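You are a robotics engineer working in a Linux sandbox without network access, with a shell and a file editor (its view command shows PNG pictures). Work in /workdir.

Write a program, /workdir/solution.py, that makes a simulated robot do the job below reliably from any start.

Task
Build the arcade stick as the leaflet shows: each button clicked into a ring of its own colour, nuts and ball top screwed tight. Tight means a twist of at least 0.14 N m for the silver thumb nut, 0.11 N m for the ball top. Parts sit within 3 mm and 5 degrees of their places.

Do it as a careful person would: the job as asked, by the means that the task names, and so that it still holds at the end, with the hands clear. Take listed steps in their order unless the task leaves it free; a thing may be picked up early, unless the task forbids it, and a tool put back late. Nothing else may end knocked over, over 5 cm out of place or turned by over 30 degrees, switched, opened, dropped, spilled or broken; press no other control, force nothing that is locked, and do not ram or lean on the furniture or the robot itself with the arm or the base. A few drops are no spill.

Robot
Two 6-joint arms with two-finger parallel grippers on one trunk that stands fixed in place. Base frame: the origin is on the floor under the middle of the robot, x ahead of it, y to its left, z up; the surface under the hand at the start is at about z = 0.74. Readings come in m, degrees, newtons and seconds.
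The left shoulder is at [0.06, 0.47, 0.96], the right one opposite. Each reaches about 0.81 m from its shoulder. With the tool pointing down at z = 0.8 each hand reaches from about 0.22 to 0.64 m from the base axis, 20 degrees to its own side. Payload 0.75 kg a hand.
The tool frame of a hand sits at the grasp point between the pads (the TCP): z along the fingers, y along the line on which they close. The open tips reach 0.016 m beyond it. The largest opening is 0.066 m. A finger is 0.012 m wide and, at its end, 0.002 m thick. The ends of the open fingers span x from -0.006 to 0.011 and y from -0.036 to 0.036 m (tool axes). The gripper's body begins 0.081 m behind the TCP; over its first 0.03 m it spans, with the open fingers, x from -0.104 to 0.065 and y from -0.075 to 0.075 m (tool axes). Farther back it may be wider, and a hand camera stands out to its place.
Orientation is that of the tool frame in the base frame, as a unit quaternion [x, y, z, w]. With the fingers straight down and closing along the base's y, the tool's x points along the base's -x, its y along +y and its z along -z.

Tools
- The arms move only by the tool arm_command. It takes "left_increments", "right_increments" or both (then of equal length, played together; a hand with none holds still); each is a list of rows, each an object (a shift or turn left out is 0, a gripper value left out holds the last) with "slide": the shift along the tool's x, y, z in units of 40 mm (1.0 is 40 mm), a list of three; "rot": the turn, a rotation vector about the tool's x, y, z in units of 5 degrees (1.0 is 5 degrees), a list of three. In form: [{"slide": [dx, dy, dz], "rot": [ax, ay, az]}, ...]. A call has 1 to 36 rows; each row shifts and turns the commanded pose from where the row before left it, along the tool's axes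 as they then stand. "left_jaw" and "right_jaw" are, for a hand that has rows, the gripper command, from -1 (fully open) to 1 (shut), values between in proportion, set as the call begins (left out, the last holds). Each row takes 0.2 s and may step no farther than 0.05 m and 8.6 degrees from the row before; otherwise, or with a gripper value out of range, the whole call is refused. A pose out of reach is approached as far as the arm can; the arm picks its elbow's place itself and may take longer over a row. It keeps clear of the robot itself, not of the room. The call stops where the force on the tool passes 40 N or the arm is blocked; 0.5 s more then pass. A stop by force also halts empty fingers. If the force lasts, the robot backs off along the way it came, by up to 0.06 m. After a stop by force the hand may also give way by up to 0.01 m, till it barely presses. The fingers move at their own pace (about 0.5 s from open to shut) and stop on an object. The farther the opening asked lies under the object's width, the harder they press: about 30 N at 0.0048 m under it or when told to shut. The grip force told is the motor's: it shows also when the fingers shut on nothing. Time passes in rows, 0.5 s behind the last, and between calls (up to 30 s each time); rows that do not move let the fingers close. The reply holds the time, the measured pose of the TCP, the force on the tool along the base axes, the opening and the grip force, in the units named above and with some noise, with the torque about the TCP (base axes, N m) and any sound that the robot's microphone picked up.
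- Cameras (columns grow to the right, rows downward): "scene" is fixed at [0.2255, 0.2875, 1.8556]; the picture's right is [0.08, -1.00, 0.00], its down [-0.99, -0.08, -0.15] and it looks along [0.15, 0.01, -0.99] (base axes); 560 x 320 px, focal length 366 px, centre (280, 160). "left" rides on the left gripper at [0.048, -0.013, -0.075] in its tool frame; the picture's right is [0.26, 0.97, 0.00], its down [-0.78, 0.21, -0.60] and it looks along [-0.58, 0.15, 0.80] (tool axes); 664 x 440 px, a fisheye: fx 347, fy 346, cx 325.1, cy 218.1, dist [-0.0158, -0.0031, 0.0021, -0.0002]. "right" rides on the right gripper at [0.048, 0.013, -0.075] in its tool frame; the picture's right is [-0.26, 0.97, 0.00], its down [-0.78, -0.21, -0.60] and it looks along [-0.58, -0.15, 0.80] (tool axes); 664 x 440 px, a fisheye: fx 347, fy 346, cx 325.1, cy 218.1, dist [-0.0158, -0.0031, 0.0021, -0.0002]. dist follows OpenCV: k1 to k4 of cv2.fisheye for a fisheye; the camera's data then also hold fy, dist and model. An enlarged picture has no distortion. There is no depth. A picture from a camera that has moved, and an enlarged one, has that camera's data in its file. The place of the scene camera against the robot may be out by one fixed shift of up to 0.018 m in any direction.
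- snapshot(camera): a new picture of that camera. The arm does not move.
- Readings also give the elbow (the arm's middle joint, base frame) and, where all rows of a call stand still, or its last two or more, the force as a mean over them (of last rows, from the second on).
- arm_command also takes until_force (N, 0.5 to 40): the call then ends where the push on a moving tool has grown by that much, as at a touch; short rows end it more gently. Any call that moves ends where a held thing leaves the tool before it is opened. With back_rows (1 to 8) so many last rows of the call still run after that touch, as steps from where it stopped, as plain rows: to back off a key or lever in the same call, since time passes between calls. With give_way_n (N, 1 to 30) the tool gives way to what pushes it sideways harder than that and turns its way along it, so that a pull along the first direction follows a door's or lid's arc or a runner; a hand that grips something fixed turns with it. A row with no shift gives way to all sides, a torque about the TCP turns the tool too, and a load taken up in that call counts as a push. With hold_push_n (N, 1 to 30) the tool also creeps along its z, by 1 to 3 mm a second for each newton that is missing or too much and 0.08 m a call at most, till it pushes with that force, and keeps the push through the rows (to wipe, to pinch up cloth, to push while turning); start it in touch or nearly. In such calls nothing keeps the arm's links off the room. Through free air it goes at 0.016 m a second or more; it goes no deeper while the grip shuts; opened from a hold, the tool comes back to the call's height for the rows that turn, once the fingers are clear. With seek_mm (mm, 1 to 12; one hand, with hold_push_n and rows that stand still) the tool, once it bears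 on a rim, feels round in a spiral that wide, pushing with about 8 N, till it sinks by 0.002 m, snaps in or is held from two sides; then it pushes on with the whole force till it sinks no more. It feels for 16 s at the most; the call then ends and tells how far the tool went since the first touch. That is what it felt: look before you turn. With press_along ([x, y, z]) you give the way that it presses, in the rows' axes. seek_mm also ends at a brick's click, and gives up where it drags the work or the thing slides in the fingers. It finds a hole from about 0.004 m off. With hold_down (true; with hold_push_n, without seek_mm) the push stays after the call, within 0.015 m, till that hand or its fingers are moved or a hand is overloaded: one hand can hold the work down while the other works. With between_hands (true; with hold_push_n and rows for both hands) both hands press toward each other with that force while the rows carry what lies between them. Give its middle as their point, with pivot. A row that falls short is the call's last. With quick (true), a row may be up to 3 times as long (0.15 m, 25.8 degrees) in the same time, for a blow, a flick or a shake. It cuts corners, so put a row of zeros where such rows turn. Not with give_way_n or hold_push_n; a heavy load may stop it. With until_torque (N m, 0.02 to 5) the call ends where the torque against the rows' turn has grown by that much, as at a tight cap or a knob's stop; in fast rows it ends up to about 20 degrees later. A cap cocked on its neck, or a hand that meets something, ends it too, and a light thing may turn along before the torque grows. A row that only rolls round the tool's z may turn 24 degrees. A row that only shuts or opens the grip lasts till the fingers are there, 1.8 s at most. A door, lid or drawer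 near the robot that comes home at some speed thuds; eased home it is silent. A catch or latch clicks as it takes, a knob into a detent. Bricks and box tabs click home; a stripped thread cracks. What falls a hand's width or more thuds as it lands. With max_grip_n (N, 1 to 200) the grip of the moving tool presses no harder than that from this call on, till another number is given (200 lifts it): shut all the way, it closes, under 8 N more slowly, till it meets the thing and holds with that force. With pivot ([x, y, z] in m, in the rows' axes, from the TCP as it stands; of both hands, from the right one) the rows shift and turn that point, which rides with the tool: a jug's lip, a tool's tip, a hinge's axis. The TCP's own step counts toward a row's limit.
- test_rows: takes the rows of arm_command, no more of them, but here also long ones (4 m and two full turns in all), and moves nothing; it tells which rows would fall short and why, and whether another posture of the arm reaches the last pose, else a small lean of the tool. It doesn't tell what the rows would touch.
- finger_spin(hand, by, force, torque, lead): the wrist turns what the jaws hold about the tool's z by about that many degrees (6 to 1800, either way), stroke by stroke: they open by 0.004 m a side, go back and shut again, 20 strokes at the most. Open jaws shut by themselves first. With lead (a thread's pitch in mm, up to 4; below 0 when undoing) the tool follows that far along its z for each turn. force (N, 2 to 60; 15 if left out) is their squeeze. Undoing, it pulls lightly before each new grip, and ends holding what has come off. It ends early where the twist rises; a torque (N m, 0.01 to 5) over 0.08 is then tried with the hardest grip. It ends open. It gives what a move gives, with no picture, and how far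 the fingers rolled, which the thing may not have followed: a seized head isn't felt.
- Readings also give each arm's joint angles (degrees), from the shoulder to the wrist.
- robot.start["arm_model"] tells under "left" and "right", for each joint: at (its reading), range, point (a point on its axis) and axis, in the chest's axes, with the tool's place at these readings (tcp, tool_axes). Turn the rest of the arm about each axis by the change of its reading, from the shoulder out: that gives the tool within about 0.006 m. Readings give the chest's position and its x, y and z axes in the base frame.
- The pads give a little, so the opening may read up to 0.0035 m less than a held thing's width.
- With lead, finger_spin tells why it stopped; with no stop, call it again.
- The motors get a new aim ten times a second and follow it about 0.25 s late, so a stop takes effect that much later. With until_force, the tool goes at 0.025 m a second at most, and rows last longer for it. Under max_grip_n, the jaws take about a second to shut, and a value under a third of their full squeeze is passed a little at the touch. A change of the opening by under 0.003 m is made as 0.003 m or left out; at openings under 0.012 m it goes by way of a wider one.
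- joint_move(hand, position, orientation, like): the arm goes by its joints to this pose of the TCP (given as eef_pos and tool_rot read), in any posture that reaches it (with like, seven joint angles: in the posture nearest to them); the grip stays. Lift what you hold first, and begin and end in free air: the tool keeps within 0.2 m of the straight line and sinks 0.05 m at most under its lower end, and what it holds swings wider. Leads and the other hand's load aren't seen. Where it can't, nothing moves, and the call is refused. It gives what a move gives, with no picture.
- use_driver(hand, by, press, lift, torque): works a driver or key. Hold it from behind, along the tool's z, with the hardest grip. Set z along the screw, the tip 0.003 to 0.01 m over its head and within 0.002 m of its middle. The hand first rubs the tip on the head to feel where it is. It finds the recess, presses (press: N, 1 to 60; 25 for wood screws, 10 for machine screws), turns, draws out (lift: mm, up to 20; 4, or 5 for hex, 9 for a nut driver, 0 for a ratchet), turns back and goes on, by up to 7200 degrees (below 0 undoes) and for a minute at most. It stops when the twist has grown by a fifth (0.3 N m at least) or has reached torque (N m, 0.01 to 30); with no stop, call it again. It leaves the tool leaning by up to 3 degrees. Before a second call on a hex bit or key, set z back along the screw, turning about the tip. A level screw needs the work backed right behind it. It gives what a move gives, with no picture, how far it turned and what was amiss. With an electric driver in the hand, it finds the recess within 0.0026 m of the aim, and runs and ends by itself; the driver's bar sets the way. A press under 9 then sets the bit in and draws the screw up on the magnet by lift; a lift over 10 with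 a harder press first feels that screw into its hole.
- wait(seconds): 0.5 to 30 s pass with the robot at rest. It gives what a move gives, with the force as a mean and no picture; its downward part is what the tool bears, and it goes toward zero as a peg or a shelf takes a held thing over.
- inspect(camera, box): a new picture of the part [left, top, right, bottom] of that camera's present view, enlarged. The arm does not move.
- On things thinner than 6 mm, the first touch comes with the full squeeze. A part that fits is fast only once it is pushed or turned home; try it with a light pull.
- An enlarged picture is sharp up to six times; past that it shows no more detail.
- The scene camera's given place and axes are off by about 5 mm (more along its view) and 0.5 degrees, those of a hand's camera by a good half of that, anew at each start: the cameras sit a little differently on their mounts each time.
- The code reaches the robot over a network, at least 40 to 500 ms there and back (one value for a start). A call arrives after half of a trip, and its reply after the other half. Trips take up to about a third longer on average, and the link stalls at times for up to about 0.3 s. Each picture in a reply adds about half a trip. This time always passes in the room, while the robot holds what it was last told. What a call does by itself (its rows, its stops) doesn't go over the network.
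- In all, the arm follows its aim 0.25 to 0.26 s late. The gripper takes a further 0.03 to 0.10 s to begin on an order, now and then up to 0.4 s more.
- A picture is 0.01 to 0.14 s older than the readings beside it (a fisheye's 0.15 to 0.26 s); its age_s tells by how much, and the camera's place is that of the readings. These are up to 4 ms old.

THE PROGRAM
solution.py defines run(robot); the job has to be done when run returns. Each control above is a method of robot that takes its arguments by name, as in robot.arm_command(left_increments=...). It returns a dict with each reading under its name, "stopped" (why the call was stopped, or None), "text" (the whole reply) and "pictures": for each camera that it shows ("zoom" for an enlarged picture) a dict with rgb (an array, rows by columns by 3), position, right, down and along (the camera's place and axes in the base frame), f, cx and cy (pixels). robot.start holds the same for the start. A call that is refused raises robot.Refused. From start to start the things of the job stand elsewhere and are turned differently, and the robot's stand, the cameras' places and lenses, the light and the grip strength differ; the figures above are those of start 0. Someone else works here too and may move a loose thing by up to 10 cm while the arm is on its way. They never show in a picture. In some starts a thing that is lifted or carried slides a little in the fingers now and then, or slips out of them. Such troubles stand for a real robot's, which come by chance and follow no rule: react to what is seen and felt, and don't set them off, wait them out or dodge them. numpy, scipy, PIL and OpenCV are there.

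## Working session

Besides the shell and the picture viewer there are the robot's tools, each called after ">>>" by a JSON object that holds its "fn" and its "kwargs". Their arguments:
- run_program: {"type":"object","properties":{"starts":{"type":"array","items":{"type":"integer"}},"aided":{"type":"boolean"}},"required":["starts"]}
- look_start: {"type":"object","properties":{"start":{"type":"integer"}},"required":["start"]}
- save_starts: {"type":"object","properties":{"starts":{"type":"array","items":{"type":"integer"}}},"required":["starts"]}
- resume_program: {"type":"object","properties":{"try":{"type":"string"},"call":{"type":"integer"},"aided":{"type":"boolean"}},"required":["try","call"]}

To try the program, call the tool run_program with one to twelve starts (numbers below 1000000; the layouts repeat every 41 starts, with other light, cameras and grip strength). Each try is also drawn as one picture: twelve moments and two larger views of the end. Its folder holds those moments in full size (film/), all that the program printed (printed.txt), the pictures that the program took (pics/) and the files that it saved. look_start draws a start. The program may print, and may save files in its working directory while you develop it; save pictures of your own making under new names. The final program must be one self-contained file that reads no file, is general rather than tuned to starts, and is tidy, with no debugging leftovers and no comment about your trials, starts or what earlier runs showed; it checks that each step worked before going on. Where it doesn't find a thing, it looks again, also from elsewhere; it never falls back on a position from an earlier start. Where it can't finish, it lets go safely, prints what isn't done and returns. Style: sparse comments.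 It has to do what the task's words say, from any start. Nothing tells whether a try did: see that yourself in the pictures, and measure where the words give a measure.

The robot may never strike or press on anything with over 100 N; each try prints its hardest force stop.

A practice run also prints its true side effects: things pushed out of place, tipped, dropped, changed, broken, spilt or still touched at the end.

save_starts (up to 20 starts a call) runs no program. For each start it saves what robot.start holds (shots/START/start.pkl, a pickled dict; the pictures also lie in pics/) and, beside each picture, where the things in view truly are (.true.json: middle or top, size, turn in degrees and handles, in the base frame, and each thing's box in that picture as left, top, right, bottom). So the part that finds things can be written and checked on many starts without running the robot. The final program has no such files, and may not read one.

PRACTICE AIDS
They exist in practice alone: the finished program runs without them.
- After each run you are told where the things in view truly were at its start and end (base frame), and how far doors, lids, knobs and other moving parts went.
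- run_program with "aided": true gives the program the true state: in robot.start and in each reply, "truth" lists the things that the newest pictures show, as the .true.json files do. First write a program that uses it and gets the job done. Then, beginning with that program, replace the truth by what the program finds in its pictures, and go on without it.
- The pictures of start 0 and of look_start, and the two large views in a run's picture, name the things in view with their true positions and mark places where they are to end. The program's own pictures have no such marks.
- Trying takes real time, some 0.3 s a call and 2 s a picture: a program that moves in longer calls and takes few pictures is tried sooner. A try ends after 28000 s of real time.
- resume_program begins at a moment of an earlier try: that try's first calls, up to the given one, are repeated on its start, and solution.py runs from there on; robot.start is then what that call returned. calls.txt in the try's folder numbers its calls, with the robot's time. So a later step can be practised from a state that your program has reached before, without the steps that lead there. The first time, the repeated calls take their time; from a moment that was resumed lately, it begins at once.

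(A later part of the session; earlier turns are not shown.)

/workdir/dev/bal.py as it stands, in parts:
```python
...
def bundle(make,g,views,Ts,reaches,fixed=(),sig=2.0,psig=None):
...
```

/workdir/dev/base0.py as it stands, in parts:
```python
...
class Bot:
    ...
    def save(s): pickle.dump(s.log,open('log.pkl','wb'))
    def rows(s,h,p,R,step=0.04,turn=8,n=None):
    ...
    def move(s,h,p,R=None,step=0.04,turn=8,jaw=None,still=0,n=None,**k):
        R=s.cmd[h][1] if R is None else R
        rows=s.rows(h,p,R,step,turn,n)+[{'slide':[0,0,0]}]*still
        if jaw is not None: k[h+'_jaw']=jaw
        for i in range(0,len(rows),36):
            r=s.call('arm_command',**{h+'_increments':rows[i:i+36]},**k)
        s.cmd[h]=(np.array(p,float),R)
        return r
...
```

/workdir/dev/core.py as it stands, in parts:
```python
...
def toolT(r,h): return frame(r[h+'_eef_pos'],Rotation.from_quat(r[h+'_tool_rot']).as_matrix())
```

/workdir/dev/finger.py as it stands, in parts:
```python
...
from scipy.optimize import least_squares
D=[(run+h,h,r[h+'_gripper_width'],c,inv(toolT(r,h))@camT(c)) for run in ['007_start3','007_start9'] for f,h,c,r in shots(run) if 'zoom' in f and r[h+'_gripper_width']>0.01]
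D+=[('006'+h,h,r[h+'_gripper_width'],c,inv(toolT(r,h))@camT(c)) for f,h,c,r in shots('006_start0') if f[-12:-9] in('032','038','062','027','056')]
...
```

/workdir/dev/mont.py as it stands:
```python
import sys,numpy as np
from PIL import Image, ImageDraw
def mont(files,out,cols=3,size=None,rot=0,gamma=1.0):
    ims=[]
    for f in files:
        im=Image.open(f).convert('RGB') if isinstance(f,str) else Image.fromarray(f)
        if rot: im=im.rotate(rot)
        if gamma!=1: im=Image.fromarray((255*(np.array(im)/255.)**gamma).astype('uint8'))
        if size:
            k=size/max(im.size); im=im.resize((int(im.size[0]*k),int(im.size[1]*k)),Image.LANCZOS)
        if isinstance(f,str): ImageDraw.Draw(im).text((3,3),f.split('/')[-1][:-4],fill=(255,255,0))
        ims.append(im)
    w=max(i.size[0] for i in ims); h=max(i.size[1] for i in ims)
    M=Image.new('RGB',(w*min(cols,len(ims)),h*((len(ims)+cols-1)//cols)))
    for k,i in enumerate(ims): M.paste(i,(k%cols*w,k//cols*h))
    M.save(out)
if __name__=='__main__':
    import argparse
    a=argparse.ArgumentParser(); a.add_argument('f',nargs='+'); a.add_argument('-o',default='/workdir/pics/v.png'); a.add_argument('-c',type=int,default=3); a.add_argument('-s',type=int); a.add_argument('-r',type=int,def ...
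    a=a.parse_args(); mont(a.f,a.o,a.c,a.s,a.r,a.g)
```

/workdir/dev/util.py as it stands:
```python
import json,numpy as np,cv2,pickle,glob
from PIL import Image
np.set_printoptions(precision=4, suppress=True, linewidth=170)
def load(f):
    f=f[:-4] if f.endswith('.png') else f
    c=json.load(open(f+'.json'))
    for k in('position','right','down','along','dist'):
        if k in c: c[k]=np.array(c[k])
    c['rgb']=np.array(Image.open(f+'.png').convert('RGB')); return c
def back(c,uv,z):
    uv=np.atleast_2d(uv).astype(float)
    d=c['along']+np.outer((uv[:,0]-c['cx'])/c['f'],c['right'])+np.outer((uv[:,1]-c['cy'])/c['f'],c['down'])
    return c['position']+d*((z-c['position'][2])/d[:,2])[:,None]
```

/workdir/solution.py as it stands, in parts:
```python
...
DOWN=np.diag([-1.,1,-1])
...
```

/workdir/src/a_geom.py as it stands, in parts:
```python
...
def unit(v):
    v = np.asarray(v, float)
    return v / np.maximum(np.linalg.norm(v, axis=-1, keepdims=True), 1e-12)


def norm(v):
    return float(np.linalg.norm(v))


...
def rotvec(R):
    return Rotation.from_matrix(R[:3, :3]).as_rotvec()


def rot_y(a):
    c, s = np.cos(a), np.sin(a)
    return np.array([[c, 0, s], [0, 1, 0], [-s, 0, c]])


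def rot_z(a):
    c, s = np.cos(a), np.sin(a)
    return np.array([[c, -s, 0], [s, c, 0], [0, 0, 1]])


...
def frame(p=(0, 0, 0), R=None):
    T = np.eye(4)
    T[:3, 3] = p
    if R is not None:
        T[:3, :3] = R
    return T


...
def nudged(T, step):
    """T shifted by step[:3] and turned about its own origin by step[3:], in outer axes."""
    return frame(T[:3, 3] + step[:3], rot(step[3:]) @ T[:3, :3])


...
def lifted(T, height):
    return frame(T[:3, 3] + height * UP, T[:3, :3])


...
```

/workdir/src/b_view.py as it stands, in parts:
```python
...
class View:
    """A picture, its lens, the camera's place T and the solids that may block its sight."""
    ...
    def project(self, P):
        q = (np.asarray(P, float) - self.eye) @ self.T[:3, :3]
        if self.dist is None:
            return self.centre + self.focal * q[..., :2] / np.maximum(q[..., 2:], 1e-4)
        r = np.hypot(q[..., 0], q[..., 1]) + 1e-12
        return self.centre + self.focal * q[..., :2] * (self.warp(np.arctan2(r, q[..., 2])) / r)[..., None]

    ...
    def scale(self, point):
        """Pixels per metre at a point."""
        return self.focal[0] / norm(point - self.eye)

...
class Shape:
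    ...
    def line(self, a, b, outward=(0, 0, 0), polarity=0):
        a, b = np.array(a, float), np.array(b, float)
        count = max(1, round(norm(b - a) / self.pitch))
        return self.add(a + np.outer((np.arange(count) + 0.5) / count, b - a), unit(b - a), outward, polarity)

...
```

View /workdir/pics/v.png

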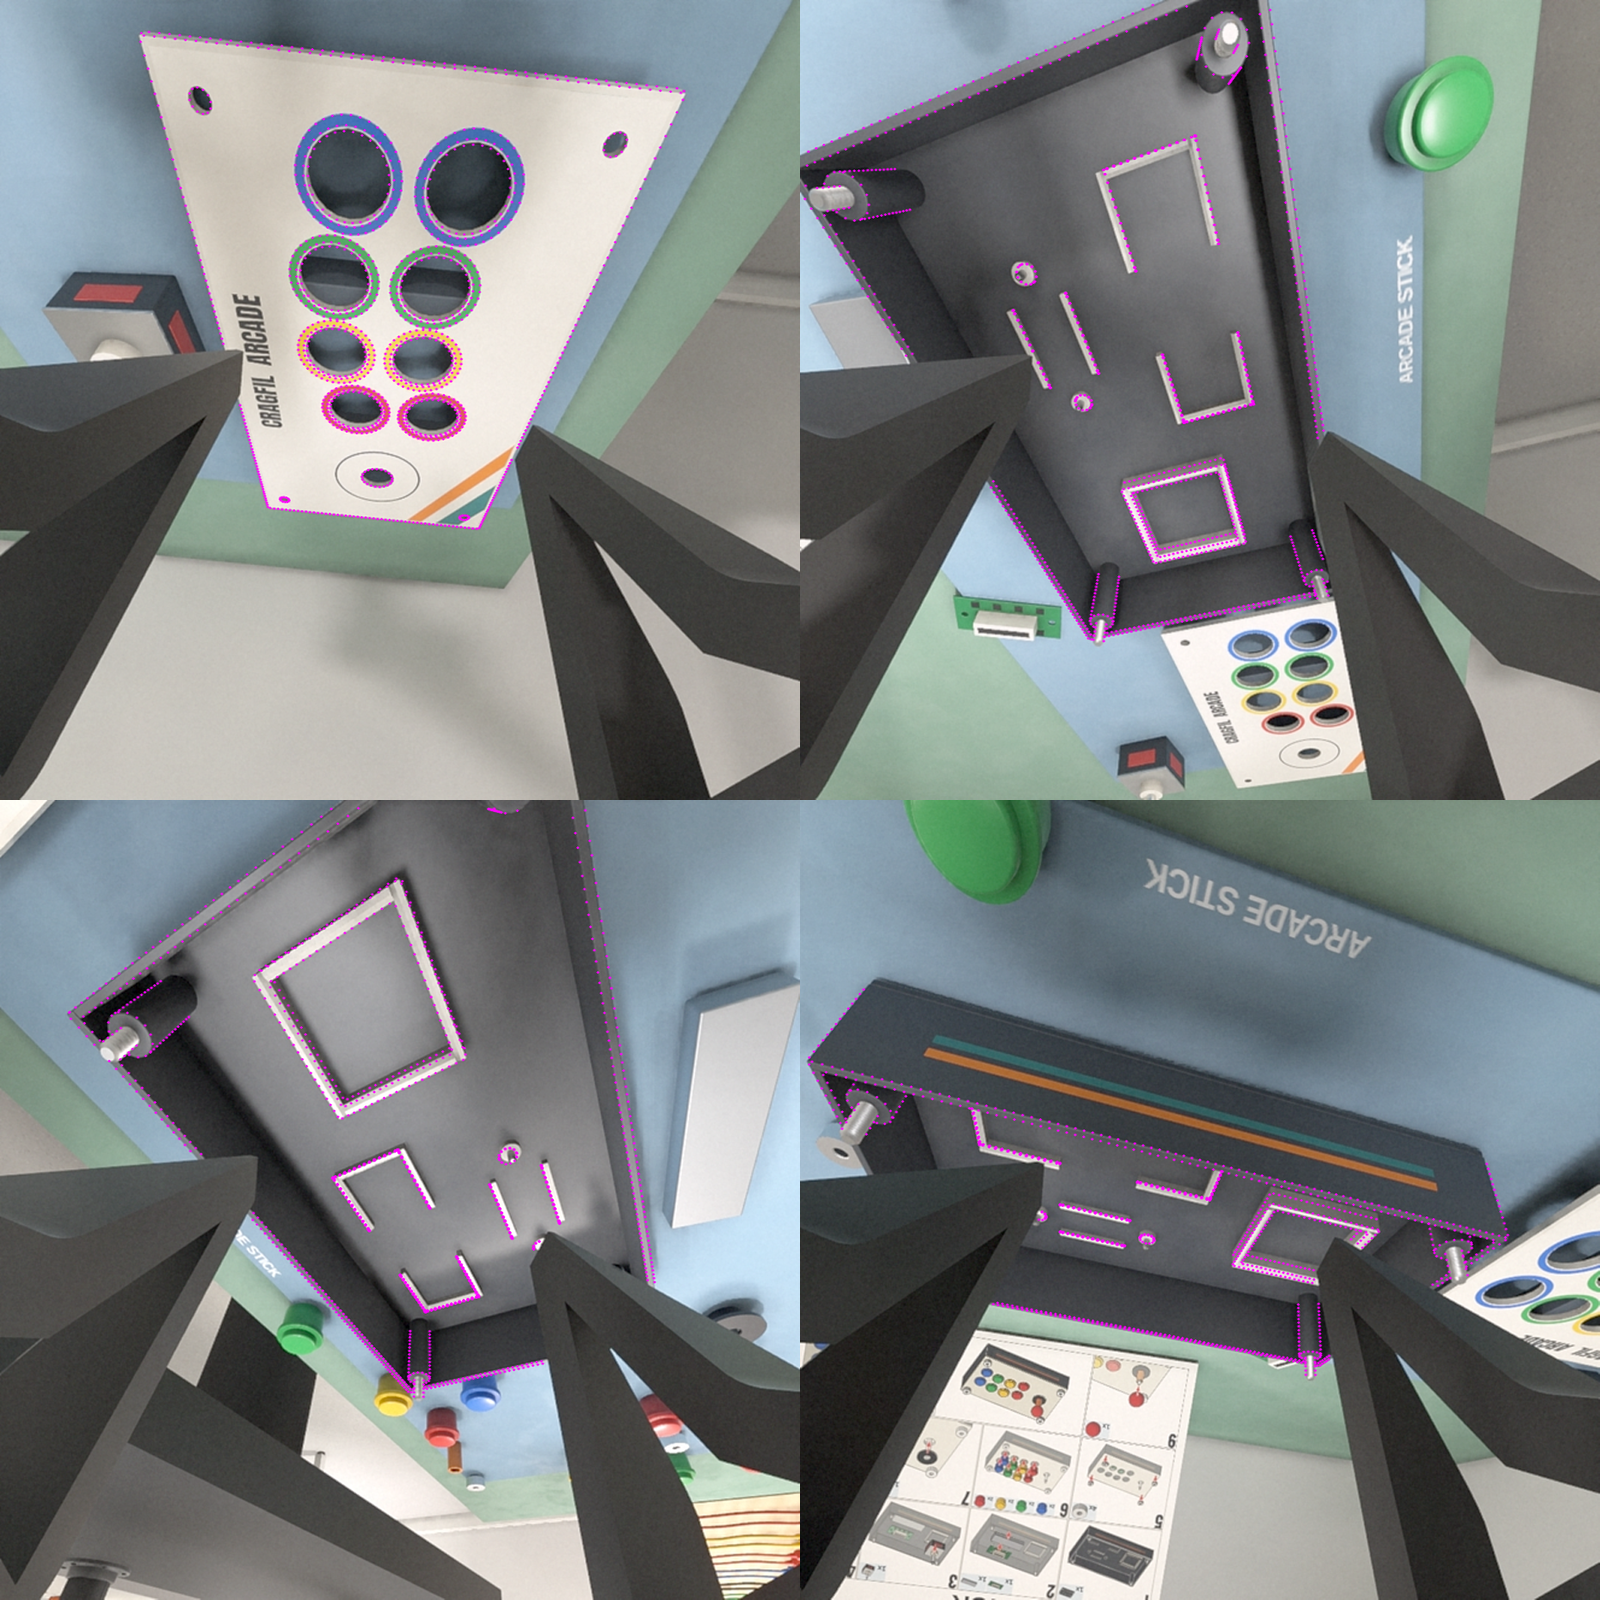

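```bash
cd /workdir
cat > src/d_kin.py <<'EOF'


# ---------------------------------------------------------------- kinematics

class Chain:
    """The six joints of one arm: shoulder yaw and pitch, elbow, and a spherical wrist."""

    def __init__(self, start, hand):
        model = start["arm_model"][hand]
        moving = [0, 1, 3, 4, 5, 6]
        points = np.array(model["point"])
        self.side = np.sign(model["axis"][0][2])
        self.shoulder = points[1] + start["chest position"]
        self.limits = np.array(model["range"])[moving] * DEG
        q = np.array(model["at"])[moving] * DEG
        upper = (rot_z(self.side * q[0]) @ rot_y(q[1])).T @ (points[3] - points[1])
        self.upper = upper * [1, 0, 1]
        self.fore = norm(points[5] - points[3])
        self.hand = norm(model["tcp"] - points[5])

    def links(self, q):
        """The tool's frame, and a point on and the direction of each joint's axis."""
        s = self.side
        R1 = rot_z(s * q[0])
        elbow = self.shoulder + R1 @ rot_y(q[1]) @ self.upper
        R3 = R1 @ rot_y(q[1] + q[2])
        wrist = elbow + self.fore * R3[:, 2]
        R5 = R3 @ rot_z(s * q[3]) @ rot_y(q[4])
        points = np.array([self.shoulder, self.shoulder, elbow, wrist, wrist, wrist])
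        axes = np.array([s * UP, R1[:, 1], R1[:, 1], s * R3[:, 2], R5[:, 1], s * R5[:, 2]])
        return frame(wrist + self.hand * R5[:, 2], R5 @ rot_z(s * q[5])), points, axes

    def forward(self, q):
        return self.links(q)[0]

    def jacobian(self, q):
        T, points, axes = self.links(q)
        return np.vstack([np.cross(axes, T[:3, 3] - points).T, axes.T])

    def inverse(self, T, spare=0.0):
        """Elbow-up joint angles for a pose, or None. `spare` is reach kept in hand."""
        d = T[:3, 3] - self.hand * T[:3, 2] - self.shoulder
        a, b, c = norm(self.upper), self.fore, norm(d)
        if not 0.1 < c < a + b - spare:
            return None
        bend = np.arctan2(self.upper[0], self.upper[2])
        yaw = np.arctan2(d[1], d[0])
        pitch = np.arctan2(np.hypot(d[0], d[1]), d[2]) - np.arccos((a * a + c * c - b * b) / (2 * a * c)) - bend
        elbow = np.arccos((c * c - a * a - b * b) / (2 * a * b)) + bend
        W = (rot_z(yaw) @ rot_y(pitch + elbow)).T @ T[:3, :3]
        q = np.array([self.side * yaw, pitch, elbow, self.side * np.arctan2(W[1, 2], W[0, 2]),
                      np.arccos(np.clip(W[2, 2], -1, 1)), self.side * np.arctan2(W[2, 1], -W[2, 0])])
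        margin = 1.5 * DEG if spare else 0.0
        return q if np.all((q > self.limits[:, 0] + margin) & (q < self.limits[:, 1] - margin)) else None
EOF
cat > dev/fric.py <<'EOF'
from core import *
from PIL import ImageDraw
W=260; im=Image.new('RGB',(W*6,W*2),'white'); dr=ImageDraw.Draw(im)
for ri,(run,s) in enumerate((('007_start3',3),('007_start9',9))):
    st=pickle.load(open(f'../shots/{s}/start.pkl','rb')); ch=Chain(st,'left'); L=pickle.load(open(f'../runs/{run}/log.pkl','rb'))
    print(ch.upper,ch.fore,ch.hand,ch.shoulder)
    C=toolT(st,'left'); rows=[]; qp=None; dev=[]
    for n,k,r,p in L:
        if n=='arm_command' and 'left_increments' in k:
            for row in k['left_increments']: C=C@frame(np.array(row.get('slide',[0,0,0]))*.04,rot(np.array(row.get('rot',[0,0,0]))*5*DEG))
            qc=ch.inverse(C); q=ch.inverse(toolT(r,'left')); qr=np.array(r['left_joint angles'])[[0,1,3,4,5,6]]*DEG; dev.append((q-qr)/DEG)
            if qp is not None: rows.append(np.r_[(q-qp)/DEG,(qc-q)/DEG,q/DEG])
            qp=q
    print('ik-reading',np.mean(dev,0),np.std(dev,0))
    R=np.array(rows)[-51:]
    for j in range(6):
        dr.line((j*W,ri*W+W/2,j*W+W,ri*W+W/2),fill='grey'); dr.line((j*W+W/2,ri*W,j*W+W/2,ri*W+W),fill='grey'); dr.line((j*W,0,j*W,2*W),fill='black')
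        for i,x in enumerate(R):
            u=j*W+W/2+np.clip(np.sign(x[j])*np.sqrt(abs(x[j]))*45,-125,125); v=ri*W+W/2-x[6+j]*130; dr.ellipse((u-2,v-2,u+2,v+2),fill='red' if i<25 else 'blue')
        print(j,[ (round(np.median(R[s][R[s][:,j]*g>0.3,6+j]),2),round(np.std(R[s][R[s][:,j]*g>0.3,6+j]),2)) for s in(slice(0,25),slice(25,None)) for g in(-1,1)].__repr__().replace('np.float64',''))
im.save('../pics/v.png')
EOF
cd dev; python3 fric.py
```

```text
[0.0596 0.     0.3   ] 0.30003376476656757 0.19973287160605288 [0.06   0.4701 0.96  ]Traceback (most recent call last):
  File "/workdir/dev/fric.py", line 12, in <module>
    if qp is not None: rows.append(np.r_[(q-qp)/DEG,(qc-q)/DEG,q/DEG])
                                                     ~~^~
TypeError: unsupported operand type(s) for -: 'NoneType' and 'float'
```

View /workdir/pics/v.png

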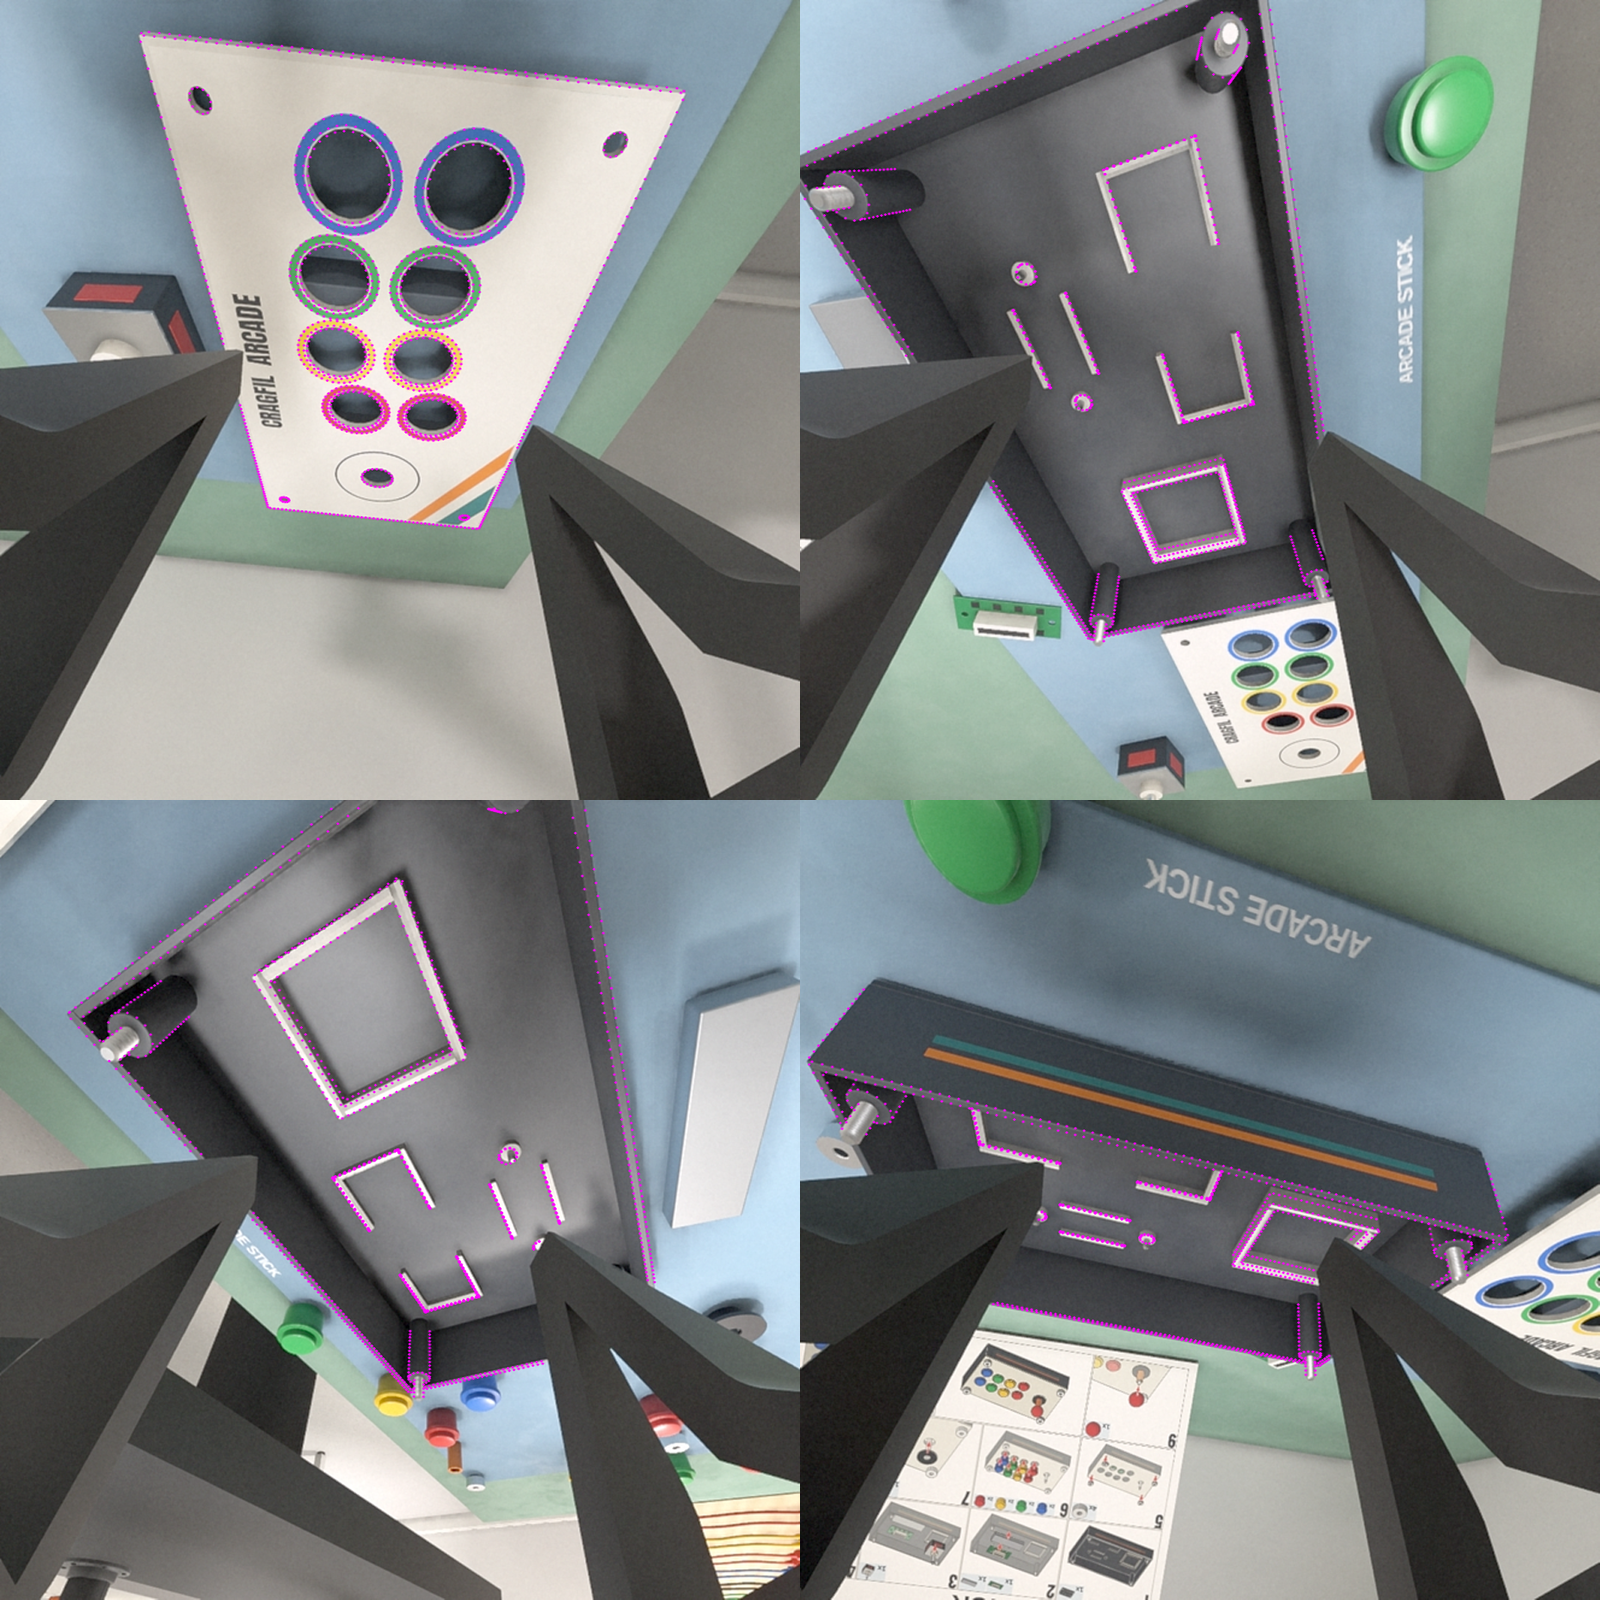

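```bash
cd /workdir/dev; sed -i 's/if qp is not None: rows/if qp is not None and qc is not None: rows/' fric.py; python3 fric.py; python3 -c "
import pickle
for run in ('007_start3','007_start9'):
  L=pickle.load(open(f'../runs/{run}/log.pkl','rb'))
  for i,(n,k,r,p) in enumerate(L):
    for a,b in r.items():
        if 'reach' in a: print(run,i,a,b)
"
```

```text
[0.0596 0.     0.3   ] 0.30003376476656757 0.19973287160605288 [0.06   0.4701 0.96  ]
ik-reading [ 0.0118 -0.0196  0.0306 -0.0014 -0.053   0.0602] [0.0428 0.0571 0.0999 0.0645 0.0908 0.0629]
0 [((0.01), (0.13)), ((0.12), (0.12)), ((-0.01), (0.14)), ((0.05), (0.09))]
1 [((-0.83), (0.19)), ((0.57), (0.17)), ((-0.03), (0.55)), ((1.94), (0.93))]
2 [((-0.96), (0.22)), ((-0.14), (0.23)), ((-2.54), (2.34)), ((-2.87), (1.49))]
3 [((-1.23), (0.13)), ((-0.87), (0.15)), ((-0.67), (0.1)), ((-0.27), (0.19))]
4 [((0.13), (0.21)), ((0.54), (0.24)), ((1.76), (1.15)), ((2.32), (1.48))]
5 [((0.5), (0.19)), ((0.88), (0.25)), ((0.07), (0.25)), ((0.44), (0.26))]
[0.0596 0.     0.3   ] 0.2999905498511578 0.19972766458355243 [0.0599 0.4702 0.9598]
ik-reading [ 0.0139  0.0093 -0.0616 -0.0017  0.0051  0.0654] [0.0392 0.0889 0.1422 0.049  0.0943 0.0696]
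0 [((-0.15), (0.13)), ((0.14), (0.19)), ((-0.18), (0.12)), ((-0.03), (0.14))]
1 [((-1.01), (0.14)), ((0.33), (0.21)), ((-0.45), (0.77)), ((1.79), (0.92))]
2 [((-0.62), (0.33)), ((0.46), (0.24)), ((-2.36), (2.13)), ((-2.49), (1.56))]
3 [((-1.03), (0.14)), ((-0.6), (0.15)), ((-0.49), (0.16)), ((-0.22), (0.3))]
4 [((-0.24), (0.25)), ((0.02), (0.31)), ((1.63), (1.2)), ((2.36), (1.26))]
5 [((0.39), (0.18)), ((0.73), (0.19)), ((0.02), (0.17)), ((0.49), (0.28))]
007_start3 64 left hand out of reach, approached as far as the arm can row 2 (row 2: the arm is stretched; short by 0.005 m and 0.0 degrees)
007_start9 64 left hand out of reach, approached as far as the arm can row 2 (row 2: the arm is stretched; short by 0.006 m and 0.0 degrees)
```

```bash
cd /workdir/dev; cat > fric2.py <<'EOF'
from core import *
run,s,h=sys.argv[1],int(sys.argv[2]),sys.argv[3]; a,b=int(sys.argv[4]),int(sys.argv[5])
st=pickle.load(open(f'../shots/{s}/start.pkl','rb')); ch=Chain(st,h); L=pickle.load(open(f'../runs/{run}/log.pkl','rb'))
C=toolT(st,h); qp=ch.inverse(C); np.set_printoptions(precision=2,floatmode='fixed',sign=' ');i=0
print(st[h+'_tool_rot'],qp/DEG)
for n,k,r,p in L:
    if n=='arm_command' and h+'_increments' in k:
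        for row in k[h+'_increments']: C=C@frame(np.array(row.get('slide',[0,0,0]))*.04,rot(np.array(row.get('rot',[0,0,0]))*5*DEG))
        qc=ch.inverse(C); q=ch.inverse(toolT(r,h)); i+=1
        if a<=i<b: print(len(k[h+'_increments']),''.join('+' if x>.3 else '-' if x<-.3 else '.' for x in (q-qp)/DEG),(qc-q)/DEG,np.round(q/DEG).astype(int))
        qp=q
EOF
python3 fric2.py 006_start0 0 left 0 24;python3 fric2.py 007_start3 3 left 0 16
```

```text
[0.001, 1.0, 0.004, -0.007] [24.14  3.69 85.97 -0.09 91.25 24.03]
6 -+-+-- [-0.34  0.60 -0.73  0.20  0.38 -0.35] [ 20  23  86   6  90  19]
1 ...... [-0.35  0.57 -0.66  0.20  0.34 -0.35] [ 20  23  86   6  90  19]
8 +-+--+ [-0.05 -1.01  0.65 -0.16 -0.26  0.11] [  28   12  100    0   68   88]
3 .++.-. [-0.01  0.43  0.74 -0.18 -0.46  0.17] [  28   13  103    0   64   88]
1 ...... [-0.02  0.42  0.70 -0.18 -0.42  0.16] [  28   13  103    0   64   88]
17 --+.-- [-0.39 -0.65  0.48 -0.09  0.03 -0.30] [ 17   6 114   0  60 -53]
3 ...... [-0.40 -0.62  0.44 -0.09  0.04 -0.31] [ 17   6 114   0  60 -53]
1 ...... [-0.39 -0.61  0.40 -0.09  0.06 -0.30] [ 17   6 115   0  60 -53]
8 -+-++- [ 0.02  0.92 -1.14 -0.30  0.50  0.04] [   7   17   98    9   70 -127]
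3 .+..-. [ 0.03  0.82 -0.23 -0.36 -0.00 -0.01] [   7   18   98    9   69 -127]
1 ....+. [-0.02  0.32 -0.87 -0.29  0.42  0.02] [   7   18   98    9   70 -127]
17 +-+--+ [-0.04 -0.30  0.39  0.52  0.15 -0.68] [ 42 -12 140 -29  36  63]
3 +++--+ [-0.47  1.08  0.34  0.19 -1.11 -0.76] [ 42  -8 143 -35  31  71]
1 .--++- [-0.36  0.25 -1.03  0.67  0.11 -0.77] [ 42 -13 141 -29  36  63]
9 -+-++- [-0.04 -0.14 -0.22 -0.49  0.15 -0.31] [   0   52   38    0  100    0]
4 .++.-. [-0.08 -0.09  1.13 -0.47 -0.91 -0.03] [  0  55  46   0  89   0]
2 .--.+. [-0.07 -1.65  0.13 -0.48 -0.41 -0.11] [   0   54   38    0  100    0]
9 +-+--+ [ 0.24 -1.52  0.67 -0.81 -0.36  0.31] [ 12  34  76 -26  65  83]
5 .++--+ [ 0.25  0.29  0.38 -0.60 -0.20  0.30] [ 12  40  81 -29  54  89]
3 .--++- [ 0.23 -1.66 -0.16 -0.20  0.25 -0.19] [ 13  34  77 -26  65  83]
11 --++-- [-0.15 -1.16  0.25 -0.80  0.31  0.77] [-10  12 116  40  27 -62]
4 .+++-- [-0.17 -0.22  0.08 -3.09 -0.11  2.71] [-10  21 119  67  19 -91]
2 .---++ [-0.35 -1.38 -1.20 -2.54  1.12  1.88] [-10  12 117  42  26 -64]
[0.003, 1.0, 0.007, -0.005] [ 55.39  32.29  55.59   0.01  93.11  55.05]
15 -.++-- [ 0.49 -0.01 -1.13 -0.86  0.32  0.19] [-15  32  69   1  80 -15]
4 ...... [ 0.37 -0.12 -0.90 -0.86  0.21  0.06] [-15  33  68   1  80 -15]
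4 ...... [ 0.33 -0.09 -1.00 -0.89  0.38  0.26] [-15  33  68   1  80 -15]
4 ...... [ 0.32 -0.13 -0.93 -0.89  0.35  0.25] [-15  33  68   1  80 -15]
4 ...... [ 0.32 -0.15 -0.89 -0.89  0.33  0.25] [-15  33  68   1  80 -15]
4 ...... [ 0.31 -0.18 -0.87 -0.89  0.33  0.25] [-15  33  68   1  80 -15]
7 +-+.-+ [ 0.08 -0.76  0.10 -1.03 -0.23  0.99] [  11   12  112    1   57   10]
1 ++.-.+ [-0.04  0.75 -0.37 -1.00  0.22  0.53] [ 16  14 112  -1  57  17]
4 ---++- [ 0.35 -0.81 -0.78 -1.06  0.28  0.83] [  5  12 110   6  63  -2]
3 +-+--+ [ 0.11 -0.85  0.04 -1.22 -0.02  0.89] [   8    8  117    3   55    2]
1 ++--++ [ 0.14  0.79 -1.44 -1.40  0.98  0.89] [  10   11  113    2   57   10]
3 -+-+.- [ 0.01  0.49 -0.81 -1.16  0.08  0.62] [  10   11  112    3   57    8]
1 .-.-+. [-0.08 -0.87 -0.45 -1.19  0.68  0.30] [  10   11  112    2   58    8]
1 +-.++- [ 0.10 -0.91 -0.61 -0.78  0.70  0.18] [  11    9  112    4   60    6]
3 .+---+ [ 0.12  0.32 -0.77 -1.31 -0.07  0.88] [  11   10  111    3   58    8]
```

```bash
cd /workdir
cat > dev/build.sh <<'EOF'
#!/bin/bash
# build.sh [test file]: concatenates src (and a dev test) into solution.py
cd /workdir; cat src/[a-y]_*.py > solution.py
if [ -n "$1" ]; then cat dev/logged.py "$1" >> solution.py; else cat src/z_*.py >> solution.py; fi
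python3 -m py_compile solution.py && wc -l solution.py
EOF
chmod +x dev/build.sh
cat > dev/logged.py <<'EOF'


import pickle, time, traceback
np.set_printoptions(precision=4, suppress=True, linewidth=170)
class Logged:
    def __init__(s,robot):
        s.robot=robot; s.start=robot.start; s.Refused=robot.Refused; s.log=[]; s.extra={}
    def __getattr__(s,name):
        def call(**k):
            r=getattr(s.robot,name)(**k)
            s.log.append((name,k,{a:b for a,b in r.items() if a not in('pictures','text')},{c:{a:b for a,b in p.items() if a!='rgb'} for c,p in r.get('pictures',{}).items()}))
            s.text=r['text']
            return r
        return call
    def save(s):
        pickle.dump(s.log,open('log.pkl','wb')); pickle.dump(s.extra,open('extra.pkl','wb')); pickle.dump(s.start,open('start.pkl','wb'))
def run(robot):
    r=Logged(robot); t=time.time()
    try: test(r)
    except Exception: print(traceback.format_exc()[-900:])
    finally: r.save(); print('real %.0f s'%(time.time()-t))
EOF
cat > dev/t_err.py <<'EOF'
def test(robot):
    st=robot.start; S={'r':st}; ch={h:Chain(st,h) for h in HANDS}; cmd={}
    def read(h): return frame(S['r'][h+'_eef_pos'],Rotation.from_quat(S['r'][h+'_tool_rot']).as_matrix())
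    M={}
    for h in HANDS:
        c=st['pictures'][h]; M[h]=inv(read(h))@frame(c['position'],Rotation.from_matrix(np.c_[c['right'],c['down'],c['along']]).as_matrix())
    def jm(h,T):
        S['r']=robot.joint_move(hand=h,position=T[:3,3].tolist(),orientation=Rotation.from_matrix(T[:3,:3]).as_quat().tolist()); cmd[h]=T
    def go(h,T,still=0,**k):
        q0,q1=ch[h].inverse(cmd[h]),ch[h].inverse(T); g=gap(T,cmd[h])
        n=int(max(norm(g[:3])/0.035,norm(g[3:])/(6*DEG),abs(q1-q0)[5]/(6*DEG)))+1; rows=[]
        for i in range(1,n+1):
            N=ch[h].forward(q0+(q1-q0)*i/n); D=inv(cmd[h])@N; cmd[h]=N; rows.append({'slide':(D[:3,3]/.04).tolist(),'rot':(rotvec(D)/(5*DEG)).tolist()})
        rows+=[{'slide':[0,0,0]}]*still
        for i in range(0,len(rows),36): S['r']=robot.arm_command(**{h+'_increments':rows[i:i+36]},**k)
        robot.log[-1][2]['cmd']=T
    def zoom(h,P,size):
        v=View(st['pictures'][h],read(h)@M[h]); u=v.project(P); r=size/2*v.scale(P)
        robot.inspect(camera=h,box=[int(max(0,u[0]-r)),int(max(0,u[1]-r)),int(min(664,u[0]+r)),int(min(440,u[1]+r))])
    def pose(h,P,dist,yaw,pitch,roll=0):
        R=rot_z(yaw*DEG)@rot_y(-pitch*DEG)@rot([roll*DEG,0,0])@DOWN
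        return frame(P-R@(M[h][:3,3]+unit([-0.25,-0.1*ch[h].side,0.95])*dist),R)
    PP=np.array([t['centre'] for t in st['truth'] if t['name']=='button panel'][0])+[0,0,.002]; PC=PP+[.035,-.3,-.014]
    robot.extra.update(PP=PP,PC=PC)
    for h,p in (('right',[0.45,-0.45,0.95]),('left',[0.55,0.7,0.95])):
        jm(h,frame(p,DOWN))
        for j in(-1,0):
            go(h,cmd[h],2,**{h+'_jaw':j}); robot.inspect(camera=h,box=[185,70,465,350])
        go(h,cmd[h],0,**{h+'_jaw':-1})
    rng=np.random.default_rng(1); h='left'
    def randomview(h,P,n):
        k=0
        for _ in range(3000):
            T=pose(h,P,rng.uniform(.2,.3),rng.uniform(-140,140),rng.uniform(-25,25),rng.uniform(-12,12))
            if ch[h].inverse(T,0.015) is None or T[2,3]<0.88: continue
            go(h,T,1); zoom(h,P,0.3); k+=1
            if k==n: break
    randomview(h,PP,12); randomview(h,PC,8)
    T0=pose(h,PP+[0,-.04,0],0.17,-20,0); go(h,lifted(T0,0.05))
    for i in range(22):
        m=rng.choice([0.002,0.004,0.012]); go(h,nudged(T0,rng.uniform(-1,1,6)*m*[1,1,1,3,3,3]),1); zoom(h,PP+[0,-.04,0],0.14)
    if PP[1]>0.6:
        for P,d,yaw,pit,size in [((0,.078,0),.16,-90,0,.08),((0,.078,0),.17,-60,20,.08),((-.035,-.04,0),.17,-90,0,.12),((-.035,-.04,0),.17,-50,15,.1),((.032,-.04,0),.16,-90,0,.09),((.032,-.04,0),.17,0,15,.09),((.032,-.04,0),.17,-100,20,.09),((-.066,.116,.045),.15,0,25,.05),((-.066,.116,.045),.15,-120,20,.05)]:
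            T=pose(h,PC+P,d,yaw,pit); go(h,lifted(cmd[h],0.04)); go(h,lifted(T,0.04)); go(h,T,1); zoom(h,PC+P,size)
    go(h,lifted(cmd[h],0.08)); go(h,frame([0.35,0.7,1.0],DOWN))
    randomview('right',PC+[0,-.05,0],8)
EOF
dev/build.sh dev/t_err.py
```

```text
491 solution.py
```

>>> {"fn": "run_program", "kwargs": {"starts": [0,4,8,9], "aided": true}}

```text
start 0: the program ran to its end; ended at 195 s after 137 calls; force stops 0; side effects: none; picture: runs/008_start0/film.png
truly, at the start (base frame, m): steel weight middle [0.564, 0.295, 0.756], turned 81.0 degrees; encoder board middle [0.602, 0.475, 0.755], turned 154.0 degrees; lever unit middle [0.562, 0.71, 0.794], turned -85.0 degrees; button panel middle [0.405, 0.628, 0.772], turned -90.0 degrees; dust washer middle [0.57, 0.128, 0.761], turned 90.0 degrees; shaft sleeve middle [0.319, 0.005, 0.762], turned 149.0 degrees; silver thumb nut middle [0.452, 0.157, 0.755], turned -133.0 degrees; silver thumb nut middle [0.485, 0.073, 0.755], turned 90.0 degrees; silver thumb nut middle [0.526, -0.052, 0.755], turned 16.0 degrees; silver thumb nut middle [0.309, -0.088, 0.755], turned 110.0 degrees; red arcade button middle [0.332, 0.071, 0.763], turned 156.0 degrees; red arcade button middle [0.517, 0.024, 0.763], turned -63.0 degrees; yellow arcade button middle [0.318, 0.143, 0.763], turned -155.0 degrees; yellow arcade button middle [0.434, -0.078, 0.763], turned 44.0 degrees; green arcade button middle [0.522, -0.101, 0.763], turned -94.0 degrees; green arcade button middle [0.298, 0.25, 0.763], turned -123.0 degrees
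truly, at the end (base frame, m): steel weight middle [0.564, 0.295, 0.756], turned 81.0 degrees; encoder board middle [0.602, 0.475, 0.755], turned 154.0 degrees; lever unit middle [0.562, 0.71, 0.794], turned -85.0 degrees; button panel middle [0.405, 0.628, 0.772], turned -90.0 degrees; dust washer middle [0.57, 0.128, 0.761], turned 90.0 degrees; shaft sleeve middle [0.319, 0.005, 0.762], turned 149.0 degrees; silver thumb nut middle [0.452, 0.157, 0.755], turned -133.0 degrees; silver thumb nut middle [0.485, 0.073, 0.755], turned 90.0 degrees; silver thumb nut middle [0.526, -0.052, 0.755], turned 16.0 degrees; silver thumb nut middle [0.309, -0.088, 0.755], turned 110.0 degrees; red arcade button middle [0.332, 0.071, 0.763], turned 156.0 degrees; red arcade button middle [0.517, 0.024, 0.763], turned -63.0 degrees; yellow arcade button middle [0.318, 0.143, 0.763], turned -155.0 degrees; yellow arcade button middle [0.434, -0.078, 0.763], turned 44.0 degrees; green arcade button middle [0.522, -0.101, 0.763], turned -94.0 degrees; green arcade button middle [0.298, 0.25, 0.763], turned -123.0 degrees
real 166 s

start 4: the program ran to its end; ended at 172 s after 118 calls; force stops 1, the hardest at 91 N; side effects: none; picture: runs/008_start4/film.png
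truly, at the start (base frame, m): steel weight middle [0.599, 0.142, 0.756], turned 72.0 degrees; encoder board middle [0.591, 0.277, 0.755], turned 89.0 degrees; lever unit middle [0.561, 0.483, 0.794], turned -150.0 degrees; button panel middle [0.405, 0.378, 0.772], turned -90.0 degrees; dust washer middle [0.57, -0.122, 0.761], turned 90.0 degrees; shaft sleeve middle [0.354, -0.259, 0.762], turned 108.0 degrees; silver thumb nut middle [0.464, -0.082, 0.755], turned 70.0 degrees; silver thumb nut middle [0.485, -0.177, 0.755], turned 90.0 degrees; silver thumb nut middle [0.527, -0.214, 0.755], turned 88.0 degrees; silver thumb nut middle [0.501, -0.327, 0.755], turned -25.0 degrees; red arcade button middle [0.415, -0.177, 0.763], turned 90.0 degrees; red arcade button middle [0.304, -0.2, 0.763], turned -54.0 degrees; yellow arcade button middle [0.315, -0.065, 0.763], turned 1.0 degrees; yellow arcade button middle [0.42, -0.342, 0.763], turned -133.0 degrees; green arcade button middle [0.333, -0.334, 0.763], turned -153.0 degrees; green arcade button middle [0.325, 0.056, 0.763], turned 147.0 degrees
truly, at the end (base frame, m): steel weight middle [0.599, 0.142, 0.756], turned 72.0 degrees; encoder board middle [0.591, 0.277, 0.755], turned 89.0 degrees; lever unit middle [0.561, 0.483, 0.794], turned -150.0 degrees; button panel middle [0.405, 0.378, 0.772], turned -90.0 degrees; dust washer middle [0.57, -0.122, 0.761], turned 90.0 degrees; shaft sleeve middle [0.354, -0.259, 0.762], turned 108.0 degrees; silver thumb nut middle [0.464, -0.082, 0.755], turned 70.0 degrees; silver thumb nut middle [0.485, -0.177, 0.755], turned 90.0 degrees; silver thumb nut middle [0.527, -0.214, 0.755], turned 88.0 degrees; silver thumb nut middle [0.501, -0.327, 0.755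], turned -25.0 degrees; red arcade button middle [0.415, -0.177, 0.763], turned 90.0 degrees; red arcade button middle [0.304, -0.2, 0.763], turned -54.0 degrees; yellow arcade button middle [0.315, -0.065, 0.763], turned 1.0 degrees; yellow arcade button middle [0.42, -0.342, 0.763], turned -133.0 degrees; green arcade button middle [0.333, -0.334, 0.763], turned -153.0 degrees; green arcade button middle [0.325, 0.056, 0.763], turned 147.0 degrees
real 149 s

start 8: the program ran to its end; ended at 192 s after 117 calls; force stops 1, the hardest at 68 N; side effects: none; picture: runs/008_start8/film.png
truly, at the start (base frame, m): steel weight middle [0.544, 0.086, 0.756], turned -141.0 degrees; encoder board middle [0.563, 0.386, 0.755], turned 17.0 degrees; lever unit middle [0.493, 0.458, 0.794], turned -93.0 degrees; button panel middle [0.355, 0.428, 0.772], turned -90.0 degrees; dust washer middle [0.52, -0.072, 0.761], turned 90.0 degrees; shaft sleeve middle [0.42, -0.144, 0.762], turned 164.0 degrees; silver thumb nut middle [0.408, -0.036, 0.755], turned 2.0 degrees; silver thumb nut middle [0.486, -0.12, 0.755], turned -45.0 degrees; silver thumb nut middle [0.541, -0.217, 0.755], turned -169.0 degrees; silver thumb nut middle [0.549, -0.141, 0.755], turned -27.0 degrees; red arcade button middle [0.349, -0.13, 0.763], turned -8.0 degrees; red arcade button middle [0.353, -0.182, 0.763], turned -13.0 degrees; yellow arcade button middle [0.272, 0.064, 0.763], turned 80.0 degrees; yellow arcade button middle [0.423, -0.229, 0.763], turned -157.0 degrees; green arcade button middle [0.284, -0.254, 0.763], turned -156.0 degrees; green arcade button middle [0.528, -0.34, 0.756], turned 39.0 degrees
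truly, at the end (base frame, m): steel weight middle [0.544, 0.086, 0.756], turned -141.0 degrees; encoder board middle [0.563, 0.386, 0.755], turned 17.0 degrees; lever unit middle [0.493, 0.458, 0.794], turned -93.0 degrees; button panel middle [0.355, 0.428, 0.772], turned -90.0 degrees; dust washer middle [0.52, -0.072, 0.761], turned 90.0 degrees; shaft sleeve middle [0.42, -0.144, 0.762], turned 164.0 degrees; silver thumb nut middle [0.408, -0.036, 0.755], turned 2.0 degrees; silver thumb nut middle [0.486, -0.12, 0.755], turned -45.0 degrees; silver thumb nut middle [0.541, -0.217, 0.755], turned -169.0 degrees; silver thumb nut middle [0.549, -0.141, 0.755], turned -27.0 degrees; red arcade button middle [0.349, -0.13, 0.763], turned -8.0 degrees; red arcade button middle [0.353, -0.182, 0.763], turned -13.0 degrees; yellow arcade button middle [0.272, 0.064, 0.763], turned 80.0 degrees; yellow arcade button middle [0.423, -0.229, 0.763], turned -157.0 degrees; green arcade button middle [0.284, -0.254, 0.763], turned -156.0 degrees; green arcade button middle [0.528, -0.34, 0.756], turned 39.0 degrees
real 155 s

start 9: the program ran to its end; ended at 209 s after 117 calls; force stops 0; side effects: none; picture: runs/008_start9/film.png
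truly, at the start (base frame, m): steel weight middle [0.589, 0.126, 0.756], turned 94.0 degrees; encoder board middle [0.521, 0.377, 0.755], turned -13.0 degrees; lever unit middle [0.558, 0.526, 0.794], turned -114.0 degrees; button panel middle [0.405, 0.478, 0.772], turned -90.0 degrees; dust washer middle [0.57, -0.022, 0.761], turned 90.0 degrees; shaft sleeve middle [0.443, -0.182, 0.762], turned -139.0 degrees; silver thumb nut middle [0.476, 0.014, 0.755], turned 9.0 degrees; silver thumb nut middle [0.472, -0.053, 0.755], turned 179.0 degrees; silver thumb nut middle [0.585, -0.087, 0.755], turned -31.0 degrees; silver thumb nut middle [0.492, -0.108, 0.755], turned 153.0 degrees; red arcade button middle [0.415, -0.077, 0.763], turned 90.0 degrees; red arcade button middle [0.516, -0.171, 0.763], turned -47.0 degrees; yellow arcade button middle [0.314, -0.012, 0.763], turned -69.0 degrees; yellow arcade button middle [0.429, -0.236, 0.763], turned -66.0 degrees; green arcade button middle [0.54, -0.099, 0.763], turned -5.0 degrees; green arcade button middle [0.612, -0.251, 0.763], turned 92.0 degrees
truly, at the end (base frame, m): steel weight middle [0.589, 0.126, 0.756], turned 94.0 degrees; encoder board middle [0.521, 0.377, 0.755], turned -13.0 degrees; lever unit middle [0.558, 0.526, 0.794], turned -114.0 degrees; button panel middle [0.405, 0.478, 0.772], turned -90.0 degrees; dust washer middle [0.57, -0.022, 0.761], turned 90.0 degrees; shaft sleeve middle [0.443, -0.182, 0.762], turned -139.0 degrees; silver thumb nut middle [0.476, 0.014, 0.755], turned 9.0 degrees; silver thumb nut middle [0.472, -0.053, 0.755], turned 179.0 degrees; silver thumb nut middle [0.585, -0.087, 0.755], turned -31.0 degrees; silver thumb nut middle [0.492, -0.108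, 0.755], turned 153.0 degrees; red arcade button middle [0.415, -0.077, 0.763], turned 90.0 degrees; red arcade button middle [0.516, -0.171, 0.763], turned -47.0 degrees; yellow arcade button middle [0.314, -0.012, 0.763], turned -69.0 degrees; yellow arcade button middle [0.429, -0.236, 0.763], turned -66.0 degrees; green arcade button middle [0.54, -0.099, 0.763], turned -5.0 degrees; green arcade button middle [0.612, -0.251, 0.763], turned 92.0 degrees
real 168 s
```

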